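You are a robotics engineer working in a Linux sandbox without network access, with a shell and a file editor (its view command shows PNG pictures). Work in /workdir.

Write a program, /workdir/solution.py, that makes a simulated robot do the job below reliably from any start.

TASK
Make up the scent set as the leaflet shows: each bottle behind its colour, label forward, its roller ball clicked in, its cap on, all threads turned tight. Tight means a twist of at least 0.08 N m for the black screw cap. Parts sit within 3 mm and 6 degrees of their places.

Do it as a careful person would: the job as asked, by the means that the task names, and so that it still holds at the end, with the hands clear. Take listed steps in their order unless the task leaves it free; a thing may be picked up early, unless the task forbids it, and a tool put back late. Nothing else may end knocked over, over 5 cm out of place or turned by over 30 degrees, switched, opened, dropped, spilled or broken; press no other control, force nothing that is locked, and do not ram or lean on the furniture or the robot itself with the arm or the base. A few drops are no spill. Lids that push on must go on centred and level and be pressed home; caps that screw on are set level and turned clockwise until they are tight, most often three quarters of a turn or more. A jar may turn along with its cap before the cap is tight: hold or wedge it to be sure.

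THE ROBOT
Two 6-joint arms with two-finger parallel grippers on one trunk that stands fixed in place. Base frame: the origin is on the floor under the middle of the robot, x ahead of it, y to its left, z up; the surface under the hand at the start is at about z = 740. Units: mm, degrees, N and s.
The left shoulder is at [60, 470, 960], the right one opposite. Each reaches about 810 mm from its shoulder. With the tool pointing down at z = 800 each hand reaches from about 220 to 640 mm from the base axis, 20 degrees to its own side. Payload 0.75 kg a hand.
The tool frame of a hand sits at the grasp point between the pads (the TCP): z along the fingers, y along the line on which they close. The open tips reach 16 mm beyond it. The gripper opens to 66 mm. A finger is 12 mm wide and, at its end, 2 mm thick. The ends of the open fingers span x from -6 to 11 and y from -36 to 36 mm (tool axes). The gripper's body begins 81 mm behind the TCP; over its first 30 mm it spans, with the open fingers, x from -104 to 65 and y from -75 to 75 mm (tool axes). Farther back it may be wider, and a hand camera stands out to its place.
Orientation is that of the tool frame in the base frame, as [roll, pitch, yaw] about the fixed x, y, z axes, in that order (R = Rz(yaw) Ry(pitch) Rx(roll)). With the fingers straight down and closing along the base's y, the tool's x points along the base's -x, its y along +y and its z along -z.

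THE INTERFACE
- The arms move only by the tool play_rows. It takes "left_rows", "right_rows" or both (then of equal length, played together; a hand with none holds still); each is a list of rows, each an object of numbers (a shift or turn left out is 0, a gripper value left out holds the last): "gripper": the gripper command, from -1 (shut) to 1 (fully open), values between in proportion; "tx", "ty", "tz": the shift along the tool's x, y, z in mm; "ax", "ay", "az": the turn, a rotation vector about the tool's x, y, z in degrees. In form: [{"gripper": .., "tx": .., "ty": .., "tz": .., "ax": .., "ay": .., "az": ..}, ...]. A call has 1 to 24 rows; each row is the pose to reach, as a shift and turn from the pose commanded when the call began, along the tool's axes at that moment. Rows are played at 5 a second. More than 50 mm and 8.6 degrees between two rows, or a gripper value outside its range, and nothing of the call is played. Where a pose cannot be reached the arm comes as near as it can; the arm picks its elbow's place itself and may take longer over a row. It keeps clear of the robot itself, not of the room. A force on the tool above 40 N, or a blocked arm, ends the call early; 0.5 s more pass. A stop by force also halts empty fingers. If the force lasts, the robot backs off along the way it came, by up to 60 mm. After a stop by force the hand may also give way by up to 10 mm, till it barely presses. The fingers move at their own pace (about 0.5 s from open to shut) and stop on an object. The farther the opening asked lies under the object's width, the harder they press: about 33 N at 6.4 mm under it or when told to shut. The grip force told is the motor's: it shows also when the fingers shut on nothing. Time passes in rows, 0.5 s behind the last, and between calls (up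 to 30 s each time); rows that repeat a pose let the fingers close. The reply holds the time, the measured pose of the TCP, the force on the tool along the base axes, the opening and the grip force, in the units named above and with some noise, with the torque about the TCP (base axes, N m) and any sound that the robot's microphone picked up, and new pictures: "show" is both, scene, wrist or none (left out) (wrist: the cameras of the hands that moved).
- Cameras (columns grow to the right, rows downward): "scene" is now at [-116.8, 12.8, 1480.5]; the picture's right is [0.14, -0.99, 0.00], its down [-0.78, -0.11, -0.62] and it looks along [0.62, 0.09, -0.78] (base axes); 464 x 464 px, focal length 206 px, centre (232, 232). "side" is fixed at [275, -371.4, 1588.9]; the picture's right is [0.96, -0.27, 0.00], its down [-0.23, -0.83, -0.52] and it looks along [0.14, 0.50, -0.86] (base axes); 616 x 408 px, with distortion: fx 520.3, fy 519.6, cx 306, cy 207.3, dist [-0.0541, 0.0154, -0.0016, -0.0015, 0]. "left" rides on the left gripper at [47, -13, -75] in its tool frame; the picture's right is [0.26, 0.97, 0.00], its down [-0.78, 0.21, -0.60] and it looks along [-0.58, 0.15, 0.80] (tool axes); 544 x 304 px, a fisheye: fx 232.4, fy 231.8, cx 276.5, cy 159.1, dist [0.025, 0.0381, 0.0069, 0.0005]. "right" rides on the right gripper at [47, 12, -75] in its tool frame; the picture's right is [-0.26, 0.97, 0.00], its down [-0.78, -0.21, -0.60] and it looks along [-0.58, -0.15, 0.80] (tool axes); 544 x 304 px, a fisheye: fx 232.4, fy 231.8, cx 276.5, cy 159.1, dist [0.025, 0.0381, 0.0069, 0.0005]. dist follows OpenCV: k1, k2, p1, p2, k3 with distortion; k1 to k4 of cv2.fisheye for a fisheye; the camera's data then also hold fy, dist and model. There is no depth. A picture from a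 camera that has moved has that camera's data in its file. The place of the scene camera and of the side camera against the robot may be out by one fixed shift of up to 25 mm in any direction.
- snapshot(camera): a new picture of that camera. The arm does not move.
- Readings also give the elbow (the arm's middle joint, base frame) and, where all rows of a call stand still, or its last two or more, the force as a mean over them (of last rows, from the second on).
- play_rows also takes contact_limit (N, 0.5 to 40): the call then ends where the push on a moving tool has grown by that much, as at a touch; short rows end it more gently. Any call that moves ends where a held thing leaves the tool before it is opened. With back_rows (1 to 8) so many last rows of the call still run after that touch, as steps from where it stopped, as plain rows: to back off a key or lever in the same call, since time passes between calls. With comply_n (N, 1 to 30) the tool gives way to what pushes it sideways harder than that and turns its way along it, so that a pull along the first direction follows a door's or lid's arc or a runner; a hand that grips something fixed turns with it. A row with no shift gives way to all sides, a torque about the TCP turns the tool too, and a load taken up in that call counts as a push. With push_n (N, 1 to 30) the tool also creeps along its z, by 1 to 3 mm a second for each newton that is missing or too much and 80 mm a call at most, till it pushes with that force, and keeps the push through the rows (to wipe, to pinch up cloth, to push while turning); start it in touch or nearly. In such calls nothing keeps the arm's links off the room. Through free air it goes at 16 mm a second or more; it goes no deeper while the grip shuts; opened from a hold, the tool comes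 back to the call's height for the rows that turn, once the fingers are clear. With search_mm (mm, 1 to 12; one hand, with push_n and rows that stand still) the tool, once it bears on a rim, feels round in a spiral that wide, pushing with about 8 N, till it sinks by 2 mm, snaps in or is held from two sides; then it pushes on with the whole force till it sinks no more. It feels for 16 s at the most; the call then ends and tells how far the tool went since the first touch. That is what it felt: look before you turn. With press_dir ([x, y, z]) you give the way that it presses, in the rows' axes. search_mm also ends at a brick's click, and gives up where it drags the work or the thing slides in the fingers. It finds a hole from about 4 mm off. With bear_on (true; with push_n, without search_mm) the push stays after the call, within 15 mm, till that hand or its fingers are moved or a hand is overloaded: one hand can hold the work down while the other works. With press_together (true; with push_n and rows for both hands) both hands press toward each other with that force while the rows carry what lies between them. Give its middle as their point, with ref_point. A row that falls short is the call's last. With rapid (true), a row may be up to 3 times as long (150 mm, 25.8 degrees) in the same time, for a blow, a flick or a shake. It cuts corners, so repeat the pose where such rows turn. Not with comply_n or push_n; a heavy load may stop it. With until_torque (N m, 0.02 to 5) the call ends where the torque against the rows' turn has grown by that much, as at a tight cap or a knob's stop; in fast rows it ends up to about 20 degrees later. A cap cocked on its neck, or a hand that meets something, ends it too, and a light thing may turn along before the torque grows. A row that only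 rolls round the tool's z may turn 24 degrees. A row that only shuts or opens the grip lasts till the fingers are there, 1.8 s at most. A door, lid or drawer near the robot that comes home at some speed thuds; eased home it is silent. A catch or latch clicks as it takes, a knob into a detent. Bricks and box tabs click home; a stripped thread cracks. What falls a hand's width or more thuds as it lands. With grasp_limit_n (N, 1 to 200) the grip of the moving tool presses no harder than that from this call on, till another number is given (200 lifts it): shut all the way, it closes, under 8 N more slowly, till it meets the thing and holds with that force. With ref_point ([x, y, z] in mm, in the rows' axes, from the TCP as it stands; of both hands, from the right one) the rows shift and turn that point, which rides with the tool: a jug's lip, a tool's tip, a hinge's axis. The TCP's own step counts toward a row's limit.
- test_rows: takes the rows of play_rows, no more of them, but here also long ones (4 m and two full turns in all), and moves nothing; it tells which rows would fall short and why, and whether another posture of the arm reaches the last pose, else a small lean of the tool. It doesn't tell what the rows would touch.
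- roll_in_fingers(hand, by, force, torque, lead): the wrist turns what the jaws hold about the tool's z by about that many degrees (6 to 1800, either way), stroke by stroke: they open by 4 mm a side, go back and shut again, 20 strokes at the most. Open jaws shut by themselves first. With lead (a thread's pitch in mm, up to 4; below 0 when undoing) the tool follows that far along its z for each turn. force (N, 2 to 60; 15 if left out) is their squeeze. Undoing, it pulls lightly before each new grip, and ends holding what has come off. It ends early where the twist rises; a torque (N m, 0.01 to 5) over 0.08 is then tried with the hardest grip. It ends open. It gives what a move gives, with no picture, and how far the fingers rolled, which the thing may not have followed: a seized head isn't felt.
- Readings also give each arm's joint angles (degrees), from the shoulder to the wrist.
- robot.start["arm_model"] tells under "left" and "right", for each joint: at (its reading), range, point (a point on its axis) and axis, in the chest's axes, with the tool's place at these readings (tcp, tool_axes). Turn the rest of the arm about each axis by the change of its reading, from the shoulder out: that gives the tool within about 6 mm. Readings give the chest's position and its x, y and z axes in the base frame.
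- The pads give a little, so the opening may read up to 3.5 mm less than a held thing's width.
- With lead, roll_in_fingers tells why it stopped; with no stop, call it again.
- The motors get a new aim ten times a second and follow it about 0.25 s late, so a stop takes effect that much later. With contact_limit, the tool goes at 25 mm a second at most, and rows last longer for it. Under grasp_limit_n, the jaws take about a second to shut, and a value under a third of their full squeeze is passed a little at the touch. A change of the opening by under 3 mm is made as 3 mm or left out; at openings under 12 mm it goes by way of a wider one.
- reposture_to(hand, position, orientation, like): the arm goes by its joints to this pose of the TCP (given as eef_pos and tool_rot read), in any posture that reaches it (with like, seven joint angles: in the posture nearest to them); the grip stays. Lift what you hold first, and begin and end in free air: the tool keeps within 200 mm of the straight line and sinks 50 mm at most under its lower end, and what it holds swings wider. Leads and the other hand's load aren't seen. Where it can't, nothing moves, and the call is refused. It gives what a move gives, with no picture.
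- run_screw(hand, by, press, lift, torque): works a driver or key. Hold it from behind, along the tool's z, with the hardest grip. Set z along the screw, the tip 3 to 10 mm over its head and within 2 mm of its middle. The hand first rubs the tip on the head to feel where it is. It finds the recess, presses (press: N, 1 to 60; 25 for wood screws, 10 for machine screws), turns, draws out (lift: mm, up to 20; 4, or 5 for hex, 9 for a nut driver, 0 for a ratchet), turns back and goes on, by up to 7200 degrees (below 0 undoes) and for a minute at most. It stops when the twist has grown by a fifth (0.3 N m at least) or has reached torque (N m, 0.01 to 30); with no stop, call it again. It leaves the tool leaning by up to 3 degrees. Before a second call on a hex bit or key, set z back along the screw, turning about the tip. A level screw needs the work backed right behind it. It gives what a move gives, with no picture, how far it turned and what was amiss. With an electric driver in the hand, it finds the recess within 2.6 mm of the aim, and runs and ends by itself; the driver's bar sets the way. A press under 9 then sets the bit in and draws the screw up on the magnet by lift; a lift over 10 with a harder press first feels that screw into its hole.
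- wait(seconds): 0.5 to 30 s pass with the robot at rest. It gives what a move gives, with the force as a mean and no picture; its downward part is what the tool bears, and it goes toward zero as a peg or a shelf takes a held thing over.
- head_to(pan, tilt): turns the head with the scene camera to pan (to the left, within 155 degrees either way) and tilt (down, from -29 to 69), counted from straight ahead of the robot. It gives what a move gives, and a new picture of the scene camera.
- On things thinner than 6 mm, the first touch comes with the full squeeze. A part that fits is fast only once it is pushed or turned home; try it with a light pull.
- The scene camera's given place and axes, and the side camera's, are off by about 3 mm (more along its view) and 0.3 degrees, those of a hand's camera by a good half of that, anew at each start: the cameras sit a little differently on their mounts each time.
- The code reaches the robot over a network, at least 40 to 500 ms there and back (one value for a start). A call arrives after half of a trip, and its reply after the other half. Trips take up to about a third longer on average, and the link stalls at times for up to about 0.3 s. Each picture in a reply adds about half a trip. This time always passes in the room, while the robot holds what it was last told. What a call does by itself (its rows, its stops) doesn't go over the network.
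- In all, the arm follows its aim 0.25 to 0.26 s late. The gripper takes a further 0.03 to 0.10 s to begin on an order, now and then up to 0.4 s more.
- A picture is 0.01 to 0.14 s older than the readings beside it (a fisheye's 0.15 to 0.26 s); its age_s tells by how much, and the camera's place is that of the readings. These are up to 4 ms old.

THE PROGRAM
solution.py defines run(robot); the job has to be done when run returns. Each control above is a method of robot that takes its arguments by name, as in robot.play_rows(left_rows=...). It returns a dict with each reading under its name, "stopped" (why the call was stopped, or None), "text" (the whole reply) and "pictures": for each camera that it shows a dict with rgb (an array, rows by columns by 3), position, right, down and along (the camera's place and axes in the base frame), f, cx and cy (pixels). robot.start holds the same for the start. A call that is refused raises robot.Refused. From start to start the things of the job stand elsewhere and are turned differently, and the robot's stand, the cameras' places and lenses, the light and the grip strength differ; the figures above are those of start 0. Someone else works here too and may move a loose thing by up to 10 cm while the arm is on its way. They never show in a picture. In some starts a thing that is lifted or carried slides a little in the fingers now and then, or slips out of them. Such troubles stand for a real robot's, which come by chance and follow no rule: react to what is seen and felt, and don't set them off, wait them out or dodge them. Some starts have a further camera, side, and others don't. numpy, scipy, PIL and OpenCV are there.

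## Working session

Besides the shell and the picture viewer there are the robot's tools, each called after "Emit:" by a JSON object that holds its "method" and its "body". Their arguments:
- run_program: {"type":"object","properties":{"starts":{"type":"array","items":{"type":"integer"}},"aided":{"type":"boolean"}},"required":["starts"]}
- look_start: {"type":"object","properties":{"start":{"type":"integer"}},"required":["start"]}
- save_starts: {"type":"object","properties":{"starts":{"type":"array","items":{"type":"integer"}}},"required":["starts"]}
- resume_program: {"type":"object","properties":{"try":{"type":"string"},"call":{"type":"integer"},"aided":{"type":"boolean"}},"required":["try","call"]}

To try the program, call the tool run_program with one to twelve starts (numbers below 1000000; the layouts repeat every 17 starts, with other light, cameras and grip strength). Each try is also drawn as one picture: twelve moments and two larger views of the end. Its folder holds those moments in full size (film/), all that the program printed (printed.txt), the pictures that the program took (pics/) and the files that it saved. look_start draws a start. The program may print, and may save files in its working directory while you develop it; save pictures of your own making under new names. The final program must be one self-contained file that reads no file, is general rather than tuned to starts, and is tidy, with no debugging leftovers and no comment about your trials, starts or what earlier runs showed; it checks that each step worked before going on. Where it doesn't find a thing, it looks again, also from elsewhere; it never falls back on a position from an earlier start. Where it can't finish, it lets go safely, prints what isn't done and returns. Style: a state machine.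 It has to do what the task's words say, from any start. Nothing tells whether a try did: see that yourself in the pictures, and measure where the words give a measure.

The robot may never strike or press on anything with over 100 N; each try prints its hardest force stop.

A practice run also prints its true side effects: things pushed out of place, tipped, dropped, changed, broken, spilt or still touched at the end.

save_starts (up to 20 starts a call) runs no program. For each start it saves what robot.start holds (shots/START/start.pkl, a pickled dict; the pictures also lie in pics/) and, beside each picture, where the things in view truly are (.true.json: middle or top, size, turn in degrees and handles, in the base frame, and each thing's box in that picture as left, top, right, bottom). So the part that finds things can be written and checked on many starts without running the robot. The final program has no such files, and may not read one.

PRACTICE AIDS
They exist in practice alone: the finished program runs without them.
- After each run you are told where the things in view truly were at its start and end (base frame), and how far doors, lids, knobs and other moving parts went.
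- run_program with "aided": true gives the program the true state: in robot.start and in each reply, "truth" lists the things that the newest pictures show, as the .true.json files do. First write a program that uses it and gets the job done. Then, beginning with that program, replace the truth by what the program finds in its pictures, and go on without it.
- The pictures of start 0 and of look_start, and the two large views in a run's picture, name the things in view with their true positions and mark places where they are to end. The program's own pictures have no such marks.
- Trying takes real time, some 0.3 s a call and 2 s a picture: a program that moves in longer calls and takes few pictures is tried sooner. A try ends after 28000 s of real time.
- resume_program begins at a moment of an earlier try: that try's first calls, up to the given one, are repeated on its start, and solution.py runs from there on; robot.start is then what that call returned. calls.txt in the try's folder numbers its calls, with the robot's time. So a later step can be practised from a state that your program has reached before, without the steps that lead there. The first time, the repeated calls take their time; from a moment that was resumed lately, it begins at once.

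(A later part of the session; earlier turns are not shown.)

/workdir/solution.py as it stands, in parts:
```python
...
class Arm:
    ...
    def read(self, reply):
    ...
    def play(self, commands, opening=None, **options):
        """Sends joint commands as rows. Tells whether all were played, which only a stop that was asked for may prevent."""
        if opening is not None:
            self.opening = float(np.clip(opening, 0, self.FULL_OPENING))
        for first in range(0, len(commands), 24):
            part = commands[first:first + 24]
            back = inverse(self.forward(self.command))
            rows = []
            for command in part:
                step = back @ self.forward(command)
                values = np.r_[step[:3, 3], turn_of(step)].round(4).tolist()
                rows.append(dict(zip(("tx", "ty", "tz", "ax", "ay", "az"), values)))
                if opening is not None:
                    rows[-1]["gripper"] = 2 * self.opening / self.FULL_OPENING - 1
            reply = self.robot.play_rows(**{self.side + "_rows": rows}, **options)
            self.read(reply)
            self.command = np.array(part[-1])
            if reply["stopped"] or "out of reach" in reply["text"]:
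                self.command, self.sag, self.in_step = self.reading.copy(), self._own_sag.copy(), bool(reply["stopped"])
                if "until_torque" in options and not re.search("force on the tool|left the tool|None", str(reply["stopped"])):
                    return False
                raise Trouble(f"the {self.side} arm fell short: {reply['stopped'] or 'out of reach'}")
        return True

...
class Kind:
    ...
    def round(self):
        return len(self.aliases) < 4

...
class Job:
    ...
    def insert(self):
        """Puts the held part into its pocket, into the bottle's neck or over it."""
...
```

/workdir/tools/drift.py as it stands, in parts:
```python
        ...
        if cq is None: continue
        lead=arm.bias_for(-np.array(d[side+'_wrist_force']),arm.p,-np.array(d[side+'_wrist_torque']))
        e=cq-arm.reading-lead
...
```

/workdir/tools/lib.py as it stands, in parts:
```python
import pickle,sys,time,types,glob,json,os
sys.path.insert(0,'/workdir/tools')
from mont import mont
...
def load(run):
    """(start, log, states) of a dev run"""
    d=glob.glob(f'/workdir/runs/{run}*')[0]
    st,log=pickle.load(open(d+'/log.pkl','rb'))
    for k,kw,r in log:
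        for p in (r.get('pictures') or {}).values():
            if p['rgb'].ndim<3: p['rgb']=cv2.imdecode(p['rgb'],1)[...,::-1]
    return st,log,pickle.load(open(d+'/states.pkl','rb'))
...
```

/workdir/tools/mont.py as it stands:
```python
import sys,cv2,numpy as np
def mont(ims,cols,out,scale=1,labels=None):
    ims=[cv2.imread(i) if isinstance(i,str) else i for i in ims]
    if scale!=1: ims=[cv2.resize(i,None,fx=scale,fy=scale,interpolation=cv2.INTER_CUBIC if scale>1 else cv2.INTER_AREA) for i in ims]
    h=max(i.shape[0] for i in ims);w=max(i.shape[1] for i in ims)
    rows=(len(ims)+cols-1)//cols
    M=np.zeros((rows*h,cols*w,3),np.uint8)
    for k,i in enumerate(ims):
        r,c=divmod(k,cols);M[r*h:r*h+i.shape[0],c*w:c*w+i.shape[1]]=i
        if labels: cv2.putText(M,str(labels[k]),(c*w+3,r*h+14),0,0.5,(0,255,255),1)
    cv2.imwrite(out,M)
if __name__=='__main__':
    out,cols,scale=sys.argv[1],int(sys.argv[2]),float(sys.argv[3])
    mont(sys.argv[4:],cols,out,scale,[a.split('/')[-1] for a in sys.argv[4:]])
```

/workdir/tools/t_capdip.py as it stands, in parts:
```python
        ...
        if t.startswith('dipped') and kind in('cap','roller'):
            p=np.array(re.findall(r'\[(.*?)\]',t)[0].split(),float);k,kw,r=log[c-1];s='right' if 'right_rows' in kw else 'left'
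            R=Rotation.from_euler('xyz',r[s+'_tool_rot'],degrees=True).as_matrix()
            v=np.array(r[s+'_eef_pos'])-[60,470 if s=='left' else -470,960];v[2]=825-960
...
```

Emit:
{"method": "run_program", "body": {"starts": [400,401,402,403,404,405,406,407,408,409,410,411]}}

```text
start 400: the program ran to its end; ended at 1065 s after 612 calls; force stops 0; side effects: none; picture: runs/051_start400/film.png
truly, at the start (base frame, mm): marble tester block middle [422.0, 7.0, 769.0], turned -5.0 degrees; pink scent bottle middle [381.0, 345.0, 790.0], turned -91.0 degrees; green scent bottle middle [478.0, 280.0, 790.0], turned -79.0 degrees; purple scent bottle middle [389.0, 271.0, 790.0], turned -75.0 degrees; orange scent bottle middle [469.0, 370.0, 790.0], turned -116.0 degrees; roller ball middle [403.0, -85.0, 768.0], turned -84.0 degrees; black screw cap middle [383.0, -155.0, 765.0], turned -171.0 degrees; roller ball middle [447.0, -80.0, 768.0], turned -84.0 degrees; black screw cap middle [452.0, -157.0, 769.0], turned -84.0 degrees; roller ball middle [491.0, -76.0, 768.0], turned -84.0 degrees; black screw cap middle [501.0, -140.0, 769.0], turned -84.0 degrees; roller ball middle [535.0, -71.0, 768.0], turned -84.0 degrees; black screw cap middle [551.0, -147.0, 769.0], turned -84.0 degrees; blue work board middle [451.0, 101.0, 752.0], turned -84.0 degrees; scent set leaflet middle [691.0, 106.0, 873.0], turned -81.0 degrees
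truly, at the end (base frame, mm): marble tester block middle [276.0, -13.0, 757.0], turned 76.0 degrees; pink scent bottle middle [248.0, -91.0, 787.0], turned 74.0 degrees; green scent bottle middle [261.0, -38.0, 787.0], turned 74.0 degrees; purple scent bottle middle [274.0, 16.0, 787.0], turned 74.0 degrees; orange scent bottle middle [287.0, 69.0, 787.0], turned 74.0 degrees; roller ball middle [248.0, -91.0, 829.0], turned 178.0 degrees; black screw cap middle [248.0, -91.0, 829.0], turned 170.0 degrees; roller ball middle [261.0, -38.0, 829.0], turned 144.0 degrees; black screw cap middle [261.0, -38.0, 829.0], turned 157.0 degrees; roller ball middle [274.0, 16.0, 829.0], turned -123.0 degrees; black screw cap middle [274.0, 16.0, 829.0], turned 138.0 degrees; roller ball middle [287.0, 69.0, 829.0], turned -17.0 degrees; black screw cap middle [287.0, 69.0, 829.0], turned 138.0 degrees; towel middle [586.0, 553.0, 766.0], its own corners [[601.0, 461.0, 743.0], [648.0, 554.0, 743.0], [627.0, 670.0, 743.0], [541.0, 470.0, 773.0]], 20% lying open; blue work board middle [450.0, 100.0, 752.0], turned -84.0 degrees
The block was not drawn all the way: the left arm fell short: out of reach
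Trouble in fetch: the pink bottle has slipped in the fingers
The pink bottle is made up.
The green bottle is made up.
The purple bottle is made up.
The orange bottle is made up.

start 401: the program ran to its end; ended at 970 s after 575 calls; force stops 0; side effects: none; picture: runs/051_start401/film.png
truly, at the start (base frame, mm): marble tester block middle [469.0, 46.0, 769.0], turned -163.0 degrees; pink scent bottle middle [471.0, 305.0, 790.0], turned -100.0 degrees; green scent bottle middle [538.0, 225.0, 790.0], turned -162.0 degrees; purple scent bottle middle [467.0, 230.0, 790.0], turned -84.0 degrees; orange scent bottle middle [544.0, 319.0, 790.0], turned -75.0 degrees; roller ball middle [425.0, -123.0, 768.0], turned -93.0 degrees; black screw cap middle [412.0, -187.0, 769.0], turned -93.0 degrees; roller ball middle [469.0, -126.0, 768.0], turned -93.0 degrees; black screw cap middle [462.0, -202.0, 769.0], turned -93.0 degrees; roller ball middle [513.0, -128.0, 768.0], turned -93.0 degrees; black screw cap middle [520.0, -205.0, 765.0], turned -153.0 degrees; roller ball middle [557.0, -131.0, 768.0], turned -93.0 degrees; black screw cap middle [561.0, -208.0, 769.0], turned -93.0 degrees; blue work board middle [502.0, 53.0, 752.0], turned -93.0 degrees; scent set leaflet middle [722.0, 33.0, 873.0], turned -94.0 degrees
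truly, at the end (base frame, mm): marble tester block middle [267.0, -18.0, 757.0], turned -90.0 degrees; pink scent bottle middle [276.0, 64.0, 787.0], turned -92.0 degrees; green scent bottle middle [276.0, 9.0, 787.0], turned -93.0 degrees; purple scent bottle middle [276.0, -46.0, 787.0], turned -93.0 degrees; orange scent bottle middle [276.0, -101.0, 787.0], turned -93.0 degrees; roller ball middle [276.0, 64.0, 829.0], turned 178.0 degrees; black screw cap middle [276.0, 9.0, 829.0], turned -180.0 degrees; roller ball middle [276.0, 9.0, 829.0], turned 58.0 degrees; black screw cap middle [276.0, -46.0, 829.0], turned 136.0 degrees; roller ball middle [276.0, -46.0, 829.0], turned 176.0 degrees; black screw cap middle [276.0, 64.0, 829.0], turned 76.0 degrees; roller ball middle [276.0, -101.0, 829.0], turned 147.0 degrees; black screw cap middle [276.0, -101.0, 829.0], turned -14.0 degrees; yellow t-shirt middle [695.0, -425.0, 778.0], its own corners (two of the hem, then the upper outer ends) [[778.0, -421.0, 745.0], [706.0, -429.0, 745.0], [657.0, -320.0, 745.0], [749.0, -502.0, 745.0]], the middle of its top edge [612.0, -395.0, 747.0], 20% lying open; white washing tub middle [700.0, -415.0, 775.0], turned 87.0 degrees; towel middle [706.0, 478.0, 766.0], its own corners [[707.0, 385.0, 743.0], [768.0, 469.0, 743.0], [765.0, 587.0, 743.0], [649.0, 403.0, 773.0]], 20% lying open
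The pink bottle is made up.
The green bottle is made up.
The purple bottle is made up.
The orange bottle is made up.

start 402: the program ran to its end; ended at 988 s after 557 calls; force stops 0; side effects: none; picture: runs/051_start402/film.png
truly, at the start (base frame, mm): marble tester block middle [459.0, -47.0, 769.0], turned 16.0 degrees; pink scent bottle middle [466.0, 251.0, 790.0], turned -102.0 degrees; green scent bottle middle [548.0, 168.0, 790.0], turned -90.0 degrees; purple scent bottle middle [459.0, 176.0, 790.0], turned -86.0 degrees; orange scent bottle middle [545.0, 262.0, 790.0], turned 103.0 degrees; roller ball middle [404.0, -175.0, 768.0], turned -95.0 degrees; black screw cap middle [389.0, -239.0, 769.0], turned -95.0 degrees; roller ball middle [448.0, -179.0, 768.0], turned -95.0 degrees; black screw cap middle [438.0, -256.0, 769.0], turned -95.0 degrees; roller ball middle [492.0, -183.0, 768.0], turned -95.0 degrees; black screw cap middle [489.0, -248.0, 769.0], turned -95.0 degrees; black screw cap middle [537.0, -265.0, 769.0], turned -95.0 degrees; blue work board middle [487.0, -2.0, 752.0], turned -95.0 degrees; yellow t-shirt middle [663.0, -486.0, 778.0], its own corners (two of the hem, then the upper outer ends) [[746.0, -485.0, 745.0], [674.0, -491.0, 745.0], [629.0, -380.0, 745.0], [714.0, -565.0, 745.0]], the middle of its top edge [582.0, -454.0, 747.0], 20% lying open; white washing tub middle [668.0, -476.0, 775.0], turned 85.0 degrees; scent set leaflet middle [718.0, -51.0, 873.0], turned -91.0 degrees
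truly, at the end (base frame, mm): marble tester block middle [259.0, -18.0, 757.0], turned 80.0 degrees; pink scent bottle middle [236.0, -97.0, 787.0], turned 78.0 degrees; green scent bottle middle [246.0, -43.0, 787.0], turned 77.0 degrees; purple scent bottle middle [255.0, 11.0, 787.0], turned 77.0 degrees; orange scent bottle middle [265.0, 65.0, 787.0], turned 77.0 degrees; roller ball middle [236.0, -97.0, 829.0], turned -43.0 degrees; black screw cap middle [236.0, -97.0, 829.0], turned 127.0 degrees; roller ball middle [246.0, -43.0, 829.0], turned 0.0 degrees; black screw cap middle [246.0, -43.0, 829.0], turned 142.0 degrees; roller ball middle [255.0, 11.0, 829.0], turned -73.0 degrees; black screw cap middle [255.0, 11.0, 829.0], turned 169.0 degrees; black screw cap middle [265.0, 65.0, 829.0], turned 165.0 degrees; yellow t-shirt middle [663.0, -486.0, 778.0], its own corners (two of the hem, then the upper outer ends) [[746.0, -485.0, 745.0], [674.0, -491.0, 745.0], [629.0, -380.0, 745.0], [714.0, -565.0, 745.0]], the middle of its top edge [582.0, -454.0, 747.0], 20% lying open; white washing tub middle [668.0, -476.0, 775.0], turned 85.0 degrees; towel middle [707.0, 415.0, 766.0], its own corners [[704.0, 322.0, 743.0], [768.0, 404.0, 743.0], [770.0, 522.0, 743.0], [646.0, 343.0, 773.0]], 20% lying open
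The pink bottle is made up.
The green bottle is made up.
The purple bottle is made up.
The orange bottle is made up.

start 403: the program ran to its end; ended at 891 s after 563 calls; force stops 0; side effects: none; picture: runs/051_start403/film.png
truly, at the start (base frame, mm): marble tester block middle [433.0, 111.0, 769.0], turned 26.0 degrees; pink scent bottle middle [443.0, 380.0, 790.0], turned -98.0 degrees; green scent bottle middle [516.0, 311.0, 790.0], turned 108.0 degrees; purple scent bottle middle [443.0, 305.0, 790.0], turned -82.0 degrees; orange scent bottle middle [533.0, 380.0, 790.0], turned -95.0 degrees; roller ball middle [418.0, -49.0, 768.0], turned -91.0 degrees; black screw cap middle [409.0, -114.0, 769.0], turned -91.0 degrees; roller ball middle [462.0, -50.0, 768.0], turned -91.0 degrees; black screw cap middle [459.0, -127.0, 769.0], turned -91.0 degrees; roller ball middle [506.0, -50.0, 768.0], turned -91.0 degrees; black screw cap middle [509.0, -115.0, 769.0], turned -91.0 degrees; roller ball middle [550.0, -51.0, 768.0], turned -91.0 degrees; black screw cap middle [558.0, -128.0, 769.0], turned -91.0 degrees; blue work board middle [486.0, 130.0, 752.0], turned -91.0 degrees; scent set leaflet middle [722.0, 106.0, 873.0], turned -84.0 degrees
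truly, at the end (base frame, mm): marble tester block middle [256.0, -19.0, 757.0], turned 86.0 degrees; pink scent bottle middle [241.0, -101.0, 787.0], turned 83.0 degrees; green scent bottle middle [245.0, -46.0, 787.0], turned 83.0 degrees; purple scent bottle middle [249.0, 9.0, 787.0], turned 83.0 degrees; orange scent bottle middle [253.0, 64.0, 787.0], turned 83.0 degrees; roller ball middle [241.0, -101.0, 829.0], turned 144.0 degrees; black screw cap middle [241.0, -101.0, 829.0], turned 147.0 degrees; roller ball middle [245.0, -46.0, 829.0], turned 143.0 degrees; black screw cap middle [245.0, -46.0, 829.0], turned 147.0 degrees; roller ball middle [249.0, 9.0, 829.0], turned -142.0 degrees; black screw cap middle [249.0, 9.0, 829.0], turned 129.0 degrees; roller ball middle [253.0, 64.0, 829.0], turned -8.0 degrees; black screw cap middle [253.0, 64.0, 829.0], turned 135.0 degrees; towel middle [669.0, 564.0, 766.0], its own corners [[674.0, 472.0, 743.0], [731.0, 558.0, 743.0], [723.0, 676.0, 743.0], [616.0, 487.0, 773.0]], 20% lying open; blue work board middle [486.0, 130.0, 752.0], turned -91.0 degrees; yellow t-shirt middle [703.0, -337.0, 778.0], its own corners (two of the hem, then the upper outer ends) [[785.0, -330.0, 745.0], [714.0, -341.0, 745.0], [660.0, -234.0, 745.0], [760.0, -412.0, 745.0]], the middle of its top edge [618.0, -312.0, 747.0], 20% lying open
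The pink bottle is made up.
The green bottle is made up.
The purple bottle is made up.
The orange bottle is made up.

start 404: the program ran to its end; ended at 942 s after 570 calls; force stops 0; side effects: none; picture: runs/051_start404/film.png
truly, at the start (base frame, mm): marble tester block middle [455.0, -31.0, 769.0], turned 1.0 degrees; pink scent bottle middle [402.0, 323.0, 790.0], turned -93.0 degrees; green scent bottle middle [497.0, 255.0, 790.0], turned -81.0 degrees; purple scent bottle middle [407.0, 248.0, 790.0], turned -77.0 degrees; orange scent bottle middle [491.0, 330.0, 790.0], turned -90.0 degrees; roller ball middle [411.0, -107.0, 768.0], turned -86.0 degrees; black screw cap middle [407.0, -173.0, 769.0], turned -86.0 degrees; roller ball middle [455.0, -104.0, 768.0], turned -86.0 degrees; black screw cap middle [463.0, -189.0, 765.0], turned 172.0 degrees; roller ball middle [499.0, -101.0, 768.0], turned -86.0 degrees; black screw cap middle [507.0, -166.0, 769.0], turned -86.0 degrees; roller ball middle [543.0, -98.0, 768.0], turned -86.0 degrees; black screw cap middle [557.0, -174.0, 769.0], turned -86.0 degrees; blue work board middle [464.0, 77.0, 752.0], turned -86.0 degrees; scent set leaflet middle [689.0, 101.0, 873.0], turned -82.0 degrees
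truly, at the end (base frame, mm): marble tester block middle [262.0, -26.0, 757.0], turned 85.0 degrees; pink scent bottle middle [246.0, -108.0, 787.0], turned 83.0 degrees; green scent bottle middle [251.0, -53.0, 787.0], turned 82.0 degrees; purple scent bottle middle [256.0, 2.0, 787.0], turned 82.0 degrees; orange scent bottle middle [261.0, 57.0, 787.0], turned 82.0 degrees; roller ball middle [246.0, -108.0, 829.0], turned -6.0 degrees; black screw cap middle [251.0, -53.0, 829.0], turned 146.0 degrees; roller ball middle [251.0, -53.0, 829.0], turned 173.0 degrees; black screw cap middle [246.0, -108.0, 829.0], turned 167.0 degrees; roller ball middle [256.0, 2.0, 829.0], turned -113.0 degrees; black screw cap middle [256.0, 2.0, 829.0], turned 147.0 degrees; roller ball middle [261.0, 57.0, 829.0], turned -7.0 degrees; black screw cap middle [261.0, 57.0, 829.0], turned 162.0 degrees; towel middle [612.0, 525.0, 766.0], its own corners [[625.0, 433.0, 743.0], [674.0, 524.0, 743.0], [657.0, 641.0, 743.0], [565.0, 444.0, 773.0]], 20% lying open
The pink bottle is made up.
The green bottle is made up.
The purple bottle is made up.
The orange bottle is made up.

start 405: the program ran to its end; ended at 961 s after 565 calls; force stops 0; side effects: none; picture: runs/051_start405/film.png
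truly, at the start (base frame, mm): marble tester block middle [396.0, 85.0, 769.0], turned -130.0 degrees; pink scent bottle middle [418.0, 311.0, 790.0], turned -93.0 degrees; green scent bottle middle [519.0, 241.0, 790.0], turned -85.0 degrees; purple scent bottle middle [417.0, 236.0, 790.0], turned 41.0 degrees; orange scent bottle middle [504.0, 322.0, 790.0], turned -158.0 degrees; roller ball middle [394.0, -83.0, 761.0], turned 141.0 degrees; black screw cap middle [396.0, -178.0, 769.0], turned -90.0 degrees; roller ball middle [450.0, -113.0, 768.0], turned -90.0 degrees; black screw cap middle [446.0, -190.0, 769.0], turned -90.0 degrees; roller ball middle [494.0, -114.0, 768.0], turned -90.0 degrees; black screw cap middle [496.0, -179.0, 769.0], turned -90.0 degrees; roller ball middle [538.0, -114.0, 768.0], turned -90.0 degrees; black screw cap middle [546.0, -191.0, 769.0], turned -90.0 degrees; blue work board middle [473.0, 66.0, 752.0], turned -90.0 degrees; scent set leaflet middle [698.0, 42.0, 873.0], turned -95.0 degrees
truly, at the end (base frame, mm): marble tester block middle [266.0, -25.0, 757.0], turned -94.0 degrees; pink scent bottle middle [280.0, 57.0, 787.0], turned -96.0 degrees; green scent bottle middle [276.0, 2.0, 787.0], turned -95.0 degrees; purple scent bottle middle [273.0, -53.0, 787.0], turned -96.0 degrees; orange scent bottle middle [270.0, -108.0, 787.0], turned -96.0 degrees; roller ball middle [280.0, 57.0, 829.0], turned -126.0 degrees; black screw cap middle [280.0, 57.0, 829.0], turned 163.0 degrees; roller ball middle [276.0, 2.0, 829.0], turned 55.0 degrees; black screw cap middle [276.0, 2.0, 829.0], turned 162.0 degrees; roller ball middle [273.0, -53.0, 829.0], turned 173.0 degrees; black screw cap middle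 [273.0, -53.0, 829.0], turned 177.0 degrees; roller ball middle [270.0, -108.0, 829.0], turned 143.0 degrees; black screw cap middle [270.0, -108.0, 829.0], turned -18.0 degrees; towel middle [654.0, 502.0, 766.0], its own corners [[660.0, 409.0, 743.0], [716.0, 496.0, 743.0], [708.0, 614.0, 743.0], [601.0, 424.0, 773.0]], 20% lying open; yellow t-shirt middle [691.0, -400.0, 778.0], its own corners (two of the hem, then the upper outer ends) [[774.0, -392.0, 745.0], [703.0, -404.0, 745.0], [648.0, -297.0, 745.0], [749.0, -474.0, 745.0]], the middle of its top edge [607.0, -375.0, 747.0], 20% lying open; white washing tub middle [695.0, -390.0, 775.0], turned 90.0 degrees
The pink bottle is made up.
The green bottle is made up.
The purple bottle is made up.
The orange bottle is made up.

start 406: the program ran to its end; ended at 1184 s after 573 calls; force stops 0; side effects: none; picture: runs/051_start406/film.png
truly, at the start (base frame, mm): marble tester block middle [365.0, 122.0, 768.0], turned -59.0 degrees; pink scent bottle middle [394.0, 374.0, 790.0], turned -91.0 degrees; green scent bottle middle [492.0, 310.0, 790.0], turned -79.0 degrees; purple scent bottle middle [402.0, 299.0, 790.0], turned -75.0 degrees; orange scent bottle middle [483.0, 384.0, 790.0], turned -88.0 degrees; roller ball middle [421.0, -56.0, 768.0], turned -84.0 degrees; black screw cap middle [419.0, -121.0, 769.0], turned -84.0 degrees; roller ball middle [465.0, -51.0, 768.0], turned -84.0 degrees; black screw cap middle [470.0, -128.0, 769.0], turned -84.0 degrees; roller ball middle [509.0, -46.0, 768.0], turned -84.0 degrees; black screw cap middle [519.0, -110.0, 769.0], turned -84.0 degrees; roller ball middle [552.0, -41.0, 768.0], turned -84.0 degrees;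 black screw cap middle [586.0, -134.0, 765.0], turned -105.0 degrees; blue work board middle [467.0, 131.0, 752.0], turned -84.0 degrees; scent set leaflet middle [686.0, 182.0, 873.0], turned -85.0 degrees
truly, at the end (base frame, mm): marble tester block middle [260.0, -25.0, 757.0], turned -88.0 degrees; pink scent bottle middle [266.0, 58.0, 787.0], turned -91.0 degrees; green scent bottle middle [268.0, 3.0, 787.0], turned -90.0 degrees; purple scent bottle middle [270.0, -52.0, 787.0], turned -90.0 degrees; orange scent bottle middle [272.0, -107.0, 787.0], turned -91.0 degrees; roller ball middle [266.0, 58.0, 829.0], turned 0.0 degrees; black screw cap middle [268.0, 3.0, 829.0], turned -180.0 degrees; roller ball middle [268.0, 3.0, 829.0], turned 29.0 degrees; black screw cap middle [270.0, -52.0, 829.0], turned 169.0 degrees; roller ball middle [270.0, -52.0, 829.0], turned 61.0 degrees; black screw cap middle [272.0, -107.0, 829.0], turned 126.0 degrees; roller ball middle [272.0, -107.0, 829.0], turned 129.0 degrees; black screw cap middle [266.0, 58.0, 829.0], turned 116.0 degrees; towel middle [596.0, 584.0, 766.0], its own corners [[612.0, 493.0, 743.0], [658.0, 586.0, 743.0], [636.0, 702.0, 743.0], [552.0, 501.0, 773.0]], 20% lying open; blue work board middle [466.0, 130.0, 752.0], turned -84.0 degrees
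The pink bottle is made up.
The green bottle is made up.
The purple bottle is made up.
The orange bottle is made up.

start 407: the program ran to its end; ended at 1003 s after 536 calls; force stops 0; side effects: none; picture: runs/051_start407/film.png
truly, at the start (base frame, mm): marble tester block middle [432.0, 160.0, 769.0], turned -121.0 degrees; pink scent bottle middle [468.0, 393.0, 790.0], turned -98.0 degrees; green scent bottle middle [561.0, 304.0, 790.0], turned 115.0 degrees; purple scent bottle middle [467.0, 318.0, 790.0], turned -82.0 degrees; orange scent bottle middle [558.0, 391.0, 790.0], turned -95.0 degrees; roller ball middle [438.0, -37.0, 768.0], turned -91.0 degrees; black screw cap middle [427.0, -102.0, 769.0], turned -91.0 degrees; roller ball middle [482.0, -38.0, 768.0], turned -91.0 degrees; black screw cap middle [477.0, -115.0, 769.0], turned -91.0 degrees; roller ball middle [526.0, -39.0, 768.0], turned -91.0 degrees; black screw cap middle [527.0, -104.0, 769.0], turned -91.0 degrees; roller ball middle [570.0, -40.0, 768.0], turned -91.0 degrees; black screw cap middle [577.0, -117.0, 769.0], turned -91.0 degrees; blue work board middle [508.0, 142.0, 752.0], turned -91.0 degrees
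truly, at the end (base frame, mm): marble tester block middle [273.0, -17.0, 757.0], turned -90.0 degrees; pink scent bottle middle [282.0, 66.0, 787.0], turned -93.0 degrees; green scent bottle middle [282.0, 11.0, 787.0], turned -93.0 degrees; purple scent bottle middle [282.0, -44.0, 787.0], turned -92.0 degrees; orange scent bottle middle [282.0, -99.0, 787.0], turned -93.0 degrees; roller ball middle [282.0, 66.0, 829.0], turned -3.0 degrees; black screw cap middle [282.0, 66.0, 829.0], turned 108.0 degrees; roller ball middle [282.0, 11.0, 829.0], turned -2.0 degrees; black screw cap middle [282.0, 11.0, 829.0], turned 122.0 degrees; roller ball middle [282.0, -44.0, 829.0], turned 44.0 degrees; black screw cap middle [282.0, -44.0, 829.0], turned 123.0 degrees; roller ball middle [282.0, -99.0, 829.0], turned 147.0 degrees; black screw cap middle [282.0, -99.0, 829.0], turned 176.0 degrees; blue work board middle [507.0, 141.0, 752.0], turned -91.0 degrees
The pink bottle is made up.
The green bottle is made up.
The purple bottle is made up.
The orange bottle is made up.

start 408: the program ran to its end; ended at 865 s after 541 calls; force stops 0; side effects: none; picture: runs/051_start408/film.png
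truly, at the start (base frame, mm): marble tester block middle [440.0, 108.0, 769.0], turned 13.0 degrees; pink scent bottle middle [420.0, 325.0, 790.0], turned -96.0 degrees; green scent bottle middle [500.0, 266.0, 790.0], turned 153.0 degrees; purple scent bottle middle [405.0, 269.0, 790.0], turned 75.0 degrees; orange scent bottle middle [510.0, 327.0, 790.0], turned -93.0 degrees; roller ball middle [408.0, -105.0, 768.0], turned -89.0 degrees; black screw cap middle [401.0, -171.0, 769.0], turned -89.0 degrees; roller ball middle [452.0, -104.0, 768.0], turned -89.0 degrees; black screw cap middle [451.0, -181.0, 769.0], turned -89.0 degrees; roller ball middle [496.0, -103.0, 768.0], turned -89.0 degrees; black screw cap middle [501.0, -168.0, 769.0], turned -89.0 degrees; roller ball middle [540.0, -102.0, 768.0], turned -89.0 degrees; black screw cap middle [551.0, -179.0, 769.0], turned -89.0 degrees; blue work board middle [470.0, 76.0, 752.0], turned -89.0 degrees; scent set leaflet middle [707.0, 86.0, 873.0], turned -83.0 degrees
truly, at the end (base frame, mm): marble tester block middle [271.0, -22.0, 757.0], turned 87.0 degrees; pink scent bottle middle [257.0, -104.0, 787.0], turned 84.0 degrees; green scent bottle middle [260.0, -49.0, 787.0], turned 85.0 degrees; purple scent bottle middle [263.0, 6.0, 787.0], turned 84.0 degrees; orange scent bottle middle [267.0, 61.0, 788.0], turned 84.0 degrees; roller ball middle [257.0, -104.0, 829.0], turned -7.0 degrees; black screw cap middle [257.0, -104.0, 829.0], turned 161.0 degrees; roller ball middle [260.0, -49.0, 829.0], turned 174.0 degrees; black screw cap middle [260.0, -49.0, 829.0], turned 163.0 degrees; roller ball middle [263.0, 6.0, 829.0], turned -97.0 degrees; black screw cap middle [263.0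, 6.0, 829.0], turned 177.0 degrees; roller ball middle [267.0, 61.0, 829.0], turned -20.0 degrees; black screw cap middle [267.0, 61.0, 829.0], turned 162.0 degrees; towel middle [640.0, 516.0, 766.0], its own corners [[648.0, 423.0, 743.0], [702.0, 512.0, 743.0], [690.0, 630.0, 743.0], [589.0, 437.0, 773.0]], 20% lying open; yellow t-shirt middle [702.0, -384.0, 778.0], its own corners (two of the hem, then the upper outer ends) [[784.0, -374.0, 745.0], [713.0, -387.0, 745.0], [656.0, -283.0, 745.0], [761.0, -457.0, 745.0]], the middle of its top edge [617.0, -362.0, 747.0], 20% lying open; white washing tub middle [705.0, -374.0, 775.0], turned 91.0 degrees
The pink bottle is made up.
The green bottle is made up.
The purple bottle is made up.
The orange bottle is made up.

start 409: the program ran to its end; ended at 878 s after 514 calls; force stops 0; side effects: none; picture: runs/051_start409/film.png
truly, at the start (base frame, mm): marble tester block middle [476.0, 85.0, 769.0], turned 153.0 degrees; pink scent bottle middle [474.0, 265.0, 790.0], turned -101.0 degrees; green scent bottle middle [558.0, 184.0, 790.0], turned -89.0 degrees; purple scent bottle middle [468.0, 190.0, 790.0], turned -85.0 degrees; orange scent bottle middle [564.0, 259.0, 790.0], turned -98.0 degrees; roller ball middle [421.0, -162.0, 768.0], turned -94.0 degrees; black screw cap middle [407.0, -226.0, 769.0], turned -94.0 degrees; roller ball middle [465.0, -165.0, 768.0], turned -94.0 degrees; black screw cap middle [456.0, -242.0, 769.0], turned -94.0 degrees; roller ball middle [509.0, -169.0, 768.0], turned -94.0 degrees; black screw cap middle [507.0, -234.0, 769.0], turned -94.0 degrees; roller ball middle [553.0, -172.0, 768.0], turned -94.0 degrees; black screw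 cap middle [556.0, -249.0, 769.0], turned -94.0 degrees; blue work board middle [500.0, 13.0, 752.0], turned -94.0 degrees; scent set leaflet middle [714.0, -73.0, 873.0], turned -95.0 degrees
truly, at the end (base frame, mm): marble tester block middle [262.0, -22.0, 757.0], turned 94.0 degrees; pink scent bottle middle [258.0, -105.0, 787.0], turned 91.0 degrees; green scent bottle middle [254.0, -50.0, 787.0], turned 91.0 degrees; purple scent bottle middle [251.0, 5.0, 787.0], turned 91.0 degrees; orange scent bottle middle [248.0, 60.0, 787.0], turned 91.0 degrees; roller ball middle [258.0, -105.0, 829.0], turned -30.0 degrees; black screw cap middle [258.0, -105.0, 829.0], turned 170.0 degrees; roller ball middle [254.0, -50.0, 829.0], turned -178.0 degrees; black screw cap middle [254.0, -50.0, 829.0], turned 155.0 degrees; roller ball middle [251.0, 5.0, 829.0], turned -90.0 degrees; black screw cap middle [251.0, 5.0, 829.0], turned 177.0 degrees; roller ball middle [248.0, 60.0, 829.0], turned 2.0 degrees; black screw cap middle [248.0, 60.0, 829.0], turned 170.0 degrees; yellow t-shirt middle [686.0, -468.0, 778.0], its own corners (two of the hem, then the upper outer ends) [[769.0, -465.0, 745.0], [697.0, -472.0, 745.0], [650.0, -362.0, 745.0], [739.0, -546.0, 745.0]], the middle of its top edge [604.0, -437.0, 747.0], 20% lying open; white washing tub middle [691.0, -458.0, 775.0], turned 86.0 degrees; towel middle [712.0, 434.0, 766.0], its own corners [[710.0, 341.0, 743.0], [773.0, 424.0, 743.0], [772.0, 542.0, 743.0], [653.0, 361.0, 773.0]], 20% lying open
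The pink bottle is made up.
The green bottle is made up.
The purple bottle is made up.
The orange bottle is made up.

start 410: the program ran to its end; ended at 1023 s after 530 calls; force stops 0; side effects: none; picture: runs/051_start410/film.png
truly, at the start (base frame, mm): marble tester block middle [500.0, 104.0, 769.0], turned -15.0 degrees; pink scent bottle middle [490.0, 292.0, 790.0], turned -96.0 degrees; green scent bottle middle [582.0, 219.0, 790.0], turned -84.0 degrees; purple scent bottle middle [493.0, 230.0, 790.0], turned -119.0 degrees; orange scent bottle middle [580.0, 294.0, 790.0], turned -93.0 degrees; roller ball middle [478.0, -138.0, 768.0], turned -89.0 degrees; black screw cap middle [470.0, -203.0, 769.0], turned -89.0 degrees; roller ball middle [522.0, -137.0, 768.0], turned -89.0 degrees; black screw cap middle [520.0, -214.0, 769.0], turned -89.0 degrees; roller ball middle [566.0, -137.0, 768.0], turned -89.0 degrees; black screw cap middle [570.0, -201.0, 769.0], turned -89.0 degrees; roller ball middle [610.0, -136.0, 768.0], turned -89.0 degrees; black screw cap middle [620.0, -212.0, 769.0], turned -89.0 degrees; blue work board middle [540.0, 43.0, 752.0], turned -89.0 degrees
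truly, at the end (base frame, mm): marble tester block middle [265.0, -28.0, 757.0], turned -90.0 degrees; pink scent bottle middle [274.0, 55.0, 787.0], turned -92.0 degrees; green scent bottle middle [274.0, 0.0, 787.0], turned -92.0 degrees; purple scent bottle middle [274.0, -55.0, 787.0], turned -93.0 degrees; orange scent bottle middle [274.0, -110.0, 787.0], turned -92.0 degrees; roller ball middle [274.0, 55.0, 829.0], turned 13.0 degrees; black screw cap middle [274.0, 55.0, 829.0], turned 136.0 degrees; roller ball middle [274.0, 0.0, 829.0], turned 45.0 degrees; black screw cap middle [274.0, 0.0, 829.0], turned 163.0 degrees; roller ball middle [274.0, -55.0, 829.0], turned 163.0 degrees; black screw cap middle [274.0, -55.0, 829.0], turned 116.0 degrees; roller ball middle [274.0, -110.0, 829.0], turned 164.0 degrees; black screw cap middle [274.0, -110.0, 829.0], turned 137.0 degrees; towel middle [711.0, 483.0, 766.0], its own corners [[719.0, 390.0, 743.0], [773.0, 478.0, 743.0], [762.0, 596.0, 743.0], [660.0, 404.0, 773.0]], 20% lying open
The cap is not where it was.
The pink bottle is made up.
The green bottle is made up.
The purple bottle is made up.
The orange bottle is made up.

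start 411: the program ran to its end; ended at 967 s after 561 calls; force stops 0; side effects: none; picture: runs/051_start411/film.png
truly, at the start (base frame, mm): marble tester block middle [453.0, 154.0, 769.0], turned -143.0 degrees; pink scent bottle middle [426.0, 367.0, 790.0], turned 53.0 degrees; green scent bottle middle [522.0, 305.0, 790.0], turned 70.0 degrees; purple scent bottle middle [444.0, 307.0, 790.0], turned -79.0 degrees; orange scent bottle middle [532.0, 385.0, 790.0], turned -92.0 degrees; roller ball middle [434.0, -49.0, 768.0], turned -88.0 degrees; black screw cap middle [426.0, -114.0, 769.0], turned -88.0 degrees; roller ball middle [478.0, -47.0, 768.0], turned -88.0 degrees; black screw cap middle [477.0, -124.0, 769.0], turned -88.0 degrees; roller ball middle [522.0, -46.0, 768.0], turned -88.0 degrees; black screw cap middle [526.0, -111.0, 769.0], turned -88.0 degrees; roller ball middle [566.0, -45.0, 768.0], turned -88.0 degrees; black screw cap middle [577.0, -121.0, 769.0], turned -88.0 degrees; blue work board middle [494.0, 133.0, 752.0], turned -88.0 degrees; scent set leaflet middle [709.0, 114.0, 873.0], turned -89.0 degrees
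truly, at the end (base frame, mm): marble tester block middle [257.0, -28.0, 757.0], turned -90.0 degrees; pink scent bottle middle [266.0, 54.0, 787.0], turned -92.0 degrees; green scent bottle middle [266.0, -1.0, 787.0], turned -93.0 degrees; purple scent bottle middle [265.0, -56.0, 787.0], turned -93.0 degrees; orange scent bottle middle [265.0, -111.0, 787.0], turned -93.0 degrees; roller ball middle [266.0, 54.0, 829.0], turned -3.0 degrees; black screw cap middle [266.0, 54.0, 829.0], turned 137.0 degrees; roller ball middle [266.0, -1.0, 829.0], turned 27.0 degrees; black screw cap middle [266.0, -1.0, 829.0], turned 115.0 degrees; roller ball middle [265.0, -56.0, 829.0], turned 61.0 degrees; black screw cap middle [265.0, -56.0, 829.0], turned 120.0 degrees; roller ball middle [265.0, -111.0, 829.0], turned 130.0 degrees; black screw cap middle [265.0, -111.0, 829.0], turned 166.0 degrees; blue work board middle [493.0, 133.0, 752.0], turned -89.0 degrees; towel middle [661.0, 575.0, 766.0], its own corners [[669.0, 482.0, 743.0], [723.0, 571.0, 743.0], [710.0, 688.0, 743.0], [610.0, 495.0, 773.0]], 20% lying open
Trouble in insert: the roller ball does not go into its place
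The pink bottle is made up.
The green bottle is made up.
The purple bottle is made up.
The orange bottle is made up.
```

```bash
cd /workdir; ls runs/051_start402; ls runs/051_start402/pics | grep png | wc -l; ls runs/051_start402/pics | grep png | tail -14 | tr '\n' ' '; sed -n '1,3p;300,303p' runs/051_start402/calls.txt | cut -c1-250; for s in 400 401 402 403 404 405 406 407 408 409 410 411; do echo -n "$s:$(grep -c -i 'snap[^s]' runs/051_start$s/calls.txt) "; done
```

```text
calls.txt
film
film.png
pics
printed.txt
solution.py
102
478_right.png 485_right.png 488_right.png 495_right.png 508_right.png 522_right.png 536_right.png 538_right.png 550_right.png 555_right.png 567_right.png 581_right.png 595_right.png 609_right.png 1 3.3 s play_rows
2 3.5 s snapshot
3 5.5 s play_rows
300 494.6 s play_rows
301 494.9 s snapshot
302 501.2 s play_rows
303 502.1 s play_rows
400:0 401:0 402:0 403:0 404:0 405:0 406:0 407:0 408:0 409:0 410:0 411:0 
```

```bash
cd /workdir && ls runs/051_start402/pics | grep png | tr '\n' ' ' | sed 's/_right.png/r/g;s/_left.png/l/g'; cat > /tmp/m.py <<'E'
import sys,glob,cv2,numpy as np,os
fs=sorted(glob.glob(f'/workdir/runs/{sys.argv[1]}/pics/*.png'))[int(sys.argv[2]):int(sys.argv[3]) or None]
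ims=[]
for f in fs:
    im=cv2.resize(cv2.imread(f),(544,304))[:, 90:450].copy()
    cv2.putText(im,os.path.basename(f)[:5],(3,14),0,0.5,(0,0,255),1);ims.append(im)
while len(ims)%4: ims.append(ims[0]*0)
cv2.imwrite('/workdir/v/'+sys.argv[4],np.vstack([np.hstack(ims[i:i+4]) for i in range(0,len(ims),4)]))
E
python3 /tmp/m.py 051_start402 -12 0 end402.png; echo; ls runs/051_start400/pics | grep png | tr '\n' ' ' | sed 's/_right.png/r/g;s/_left.png/l/g'
```

```text
000l 000r 000_scene.png 000_side.png 002l 005r 006_scene.png 007_scene.png 009r 012r 015r 019l 021l 024l 026l 030l 032l 039r 043r 045r 048r 054r 056r 058r 061r 063r 065r 068r 070r 072r 075r 077r 079r 081r 084r 090r 092r 095r 099l 101l 104l 109l 120l 122l 134l 138l 148l 150l 158l 162l 172l 174l 186l 188l 198l 200l 208l 211r 219r 221r 238r 240r 248r 250r 263r 265r 281r 283r 295r 307r 309r 324r 326r 341r 344r 352r 355r 364r 382r 397r 410r 413r 425r 429r 438r 450r 463r 476r 478r 485r 488r 495r 508r 522r 536r 538r 550r 555r 567r 581r 595r 609r 
000l 000r 000_scene.png 000_side.png 002l 005r 006_scene.png 007_scene.png 009l 012l 015l 019r 022r 025r 027r 031r 033r 038l 042l 044l 051r 053r 060r 063r 065r 074l 089l 092l 094l 096l 098l 100l 103l 105l 114l 117l 119l 123r 125r 128r 133l 141l 144l 159l 171l 174l 187l 190l 199l 201l 211l 213l 216l 223l 225l 237l 243l 251l 254l 261l 266r 272r 274r 280r 293r 295r 303r 305r 319r 321r 329r 331r 337r 351r 353r 375r 377r 383r 395l 408l 411r 419r 423r 429r 443r 456r 476r 478r 484r 487r 496r 510r 523r 538r 540r 549r 553r 559r 572r 586r 599r 602r 611r 615r 624l 637l 651l 664l 
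```

View /workdir/v/end402.png

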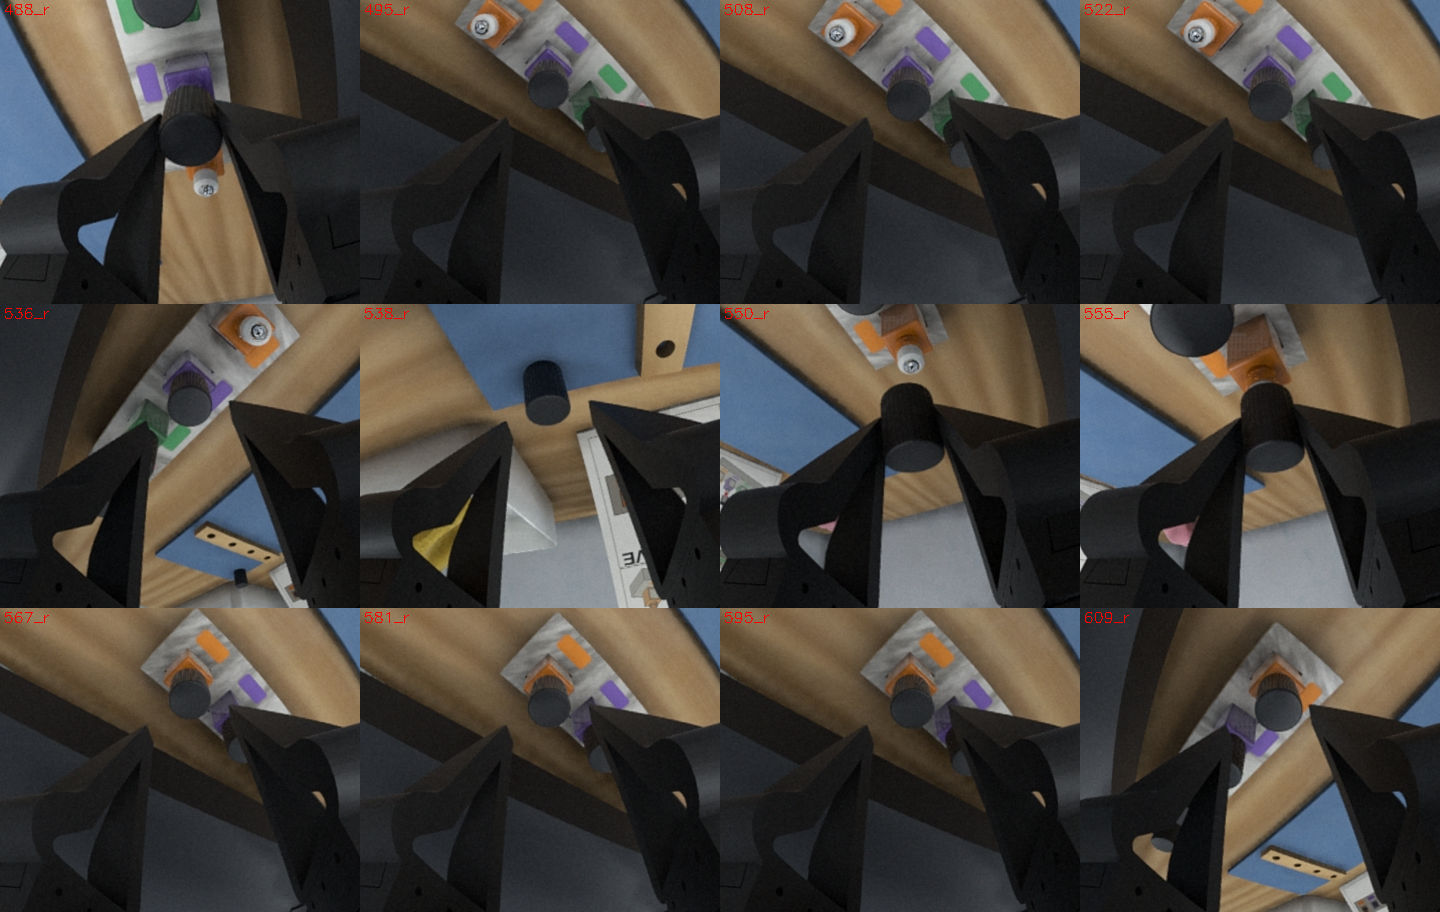

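```bash
cd /workdir && python3 /tmp/m.py 051_start400 38 46 slip400.png; cat > /tmp/tw.py <<'E'
import sys; sys.path.insert(0,'/workdir/tools')
from lib import *
import re
peak=[];free=[]
for f in sorted(glob.glob('/workdir/runs/050*/out.txt')):
    L=open(f).read().split('\n');cur=[]
    for l in L:
        if ' twist ' in l: cur.append(float(l.split()[3]))
        if '== choose' in l and cur: peak.append(np.mean(sorted(cur)[-2:]));cur=[]
    st,log=pickle.load(open(f.replace('out.txt','log.pkl'),'rb'))
    for k,kw,d in log:
        if 'until_torque' in kw and not d['stopped']:
            s='right' if 'right_rows' in kw else 'left'
            free.append(-Rotation.from_euler('xyz',d[s+'_tool_rot'],degrees=True).as_matrix()[:,2]@d[s+'_wrist_torque'])
print('tight',len(peak),np.percentile(peak,[0,50,100]).round(3).tolist(),'free-running',len(free),np.percentile(free,[5,50,95]).round(3).tolist())
E
python3 /tmp/tw.py; cmp solution.py runs/051_start400/solution.py && echo same; grep -n "#" solution.py | cut -c1-170 | head -50
```

```text
tight 47 [0.23, 0.275, 0.425] free-running 235 [-0.029, 0.041, 0.113]
same
18:# ---------------------------------------------------------------- geometry (mm and degrees)
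120:# ---------------------------------------------------------------- the arms
129:    STIFFNESS = np.array([65, 240, 230, 15, 40, 10]) * RAD  # N m per degree
130:    FRICTION = np.array([0.12, 0.9, 0.28, 0.18, 0.25, 0.15])  # how far a sliding joint trails its command, in degrees
131:    SCATTER = np.array([0.08, 0.22, 0.3, 0.14, 0.2, 0.18])  # of where it comes to rest
146:        self.clockwise = np.eye(6)[5] * np.sign(self._axes[5] @ self._tool[:3, 2])  # a degree of roll, seen from the wrist
152:        self.balance = np.ones(3, np.float32)  # the gains of its camera's colours
153:        self.command, self.in_step = self.reading.copy(), True  # in step: the robot's own command is known to be this one
154:        self.sag, self.friction = np.zeros(6), self.FRICTION.copy()  # a joint rests at its command - sag -+ friction
155:        self._own_sag = self.sag.copy()  # as last found in step and in free air
159:    # kinematics
216:    # readings
224:        self.push = reply[key + "wrist_force"][2]  # how hard the tool presses down
225:        self.twist = float(-turn[:, 2] @ reply[key + "wrist_torque"])  # how hard it turns clockwise
248:    # motion
387:# ---------------------------------------------------------------- pictures
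389:HUES = {"blue": (216, 17, 0.2), "green": (145, 38, 0.2), "purple": (260, 26, 0.19),  # middle, spread, least saturation
502:            elif name == "blacker":  # which still ends at a cap's outline where all around it lies in deep shadow
605:# ---------------------------------------------------------------- the shapes of things
652:        self.bodies = bodies  # (corners, cue)
653:        self.markings = markings  # (points, tangents, outward ways, cue, the normal of their face)
732:FINGER = [taper((16, (-1.5, 8.5), (0, 2)), (-35, (-19.4, 18.9), (4.8, 23.6))),  # tool axes; y from the tip's inner face
735:COLOURS = ("pink", "green", "purple", "orange")  # along the block, as the leaflet shows
737:TIGHT = 0.22  # the wrist's twist in N m that leaves, beyond its own friction, well over the 0.08 N m that is asked for
739:WORKPLACE = (265.0, -25.0)  # where both hands reach all of the block's pockets
742:BOARD = Shape([(box(BOARD_DEPTH, BOARD_LENGTH, -BOARD_HEIGHT, 0), "blue")])  # origin on its top; x away from the robot
748:BLOCK = Shape([(box(BLOCK_LENGTH, BLOCK_WIDTH, -BLOCK_HEIGHT, 0), None)],  # origin on its top; its front is -y
764:    aliases: list  # the changes of pose that leave its outline as it is
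765:    pinches: tuple  # the heights at which the fingers may take it, the best first
766:    steepest: int  # how far the tool may lean from its axis while it is put in place
767:    level: float  # how far its place lies above the pocket's floor
768:    depth: float  # how far above its place it meets the rim that it has to pass
769:    drop: float  # how far it sinks without force once it has passed that rim
770:    overhead: float  # how far above its place it is held for a look at that place
771:    hidden: float  # how much of its foot is out of sight in its place
786:    shape = Shape([(rounded_box(28, SHOULDER, 3), "like " + colour),  # its label is on the -y face
805:MOUTH_POINTS = np.vstack([ring(2.5, 0, 8), ring(5.5, 0, 16), ring(11.2, 0, 24)])  # first the opening, then its rim
808:# ---------------------------------------------------------------- calibration and the large things
814:    JITTER = np.array([0.3, 0.3, 0.3, 0.15, 0.15, 0.1])  # what the arm model leaves unexplained in one picture
940:# ---------------------------------------------------------------- the small parts
947:        self.votes = np.zeros(len(kind.aliases))  # for each of the poses that share its outline
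948:        self.fast = False  # whether it is seated, clicked in or screwed tight
949:        self.snags = 0  # how often a step with it has gone wrong
1021:                evidence = 0.65 + 2 * (face - foot)[np.argmin(tint)] - 5 * face @ tint / (tint @ tint)  # a label is pale and grey
1040:        self.stacks = {colour: [] for colour in COLOURS}  # the parts that are in place, from the bottle upwards
1194:            yield [shifted(self.rest_pose(kind, seed, heading), lift) for heading in headings], 0.0, False  # on two shoulders
1199:            yield [shifted(pocket, Z * height) for height in (0, 12, 20)], 0.07, True  # wedged in a pocket
1204:            yield [shifted(erect, Z * PLUG)], 0.12, False  # on the rack, beside a hole
1206:            yield [shifted(self.rest_pose(kind, seed, heading, 130), Z * 2.5) for heading in headings], 0.05, False  # on its ball
1236:# ---------------------------------------------------------------- planning
```

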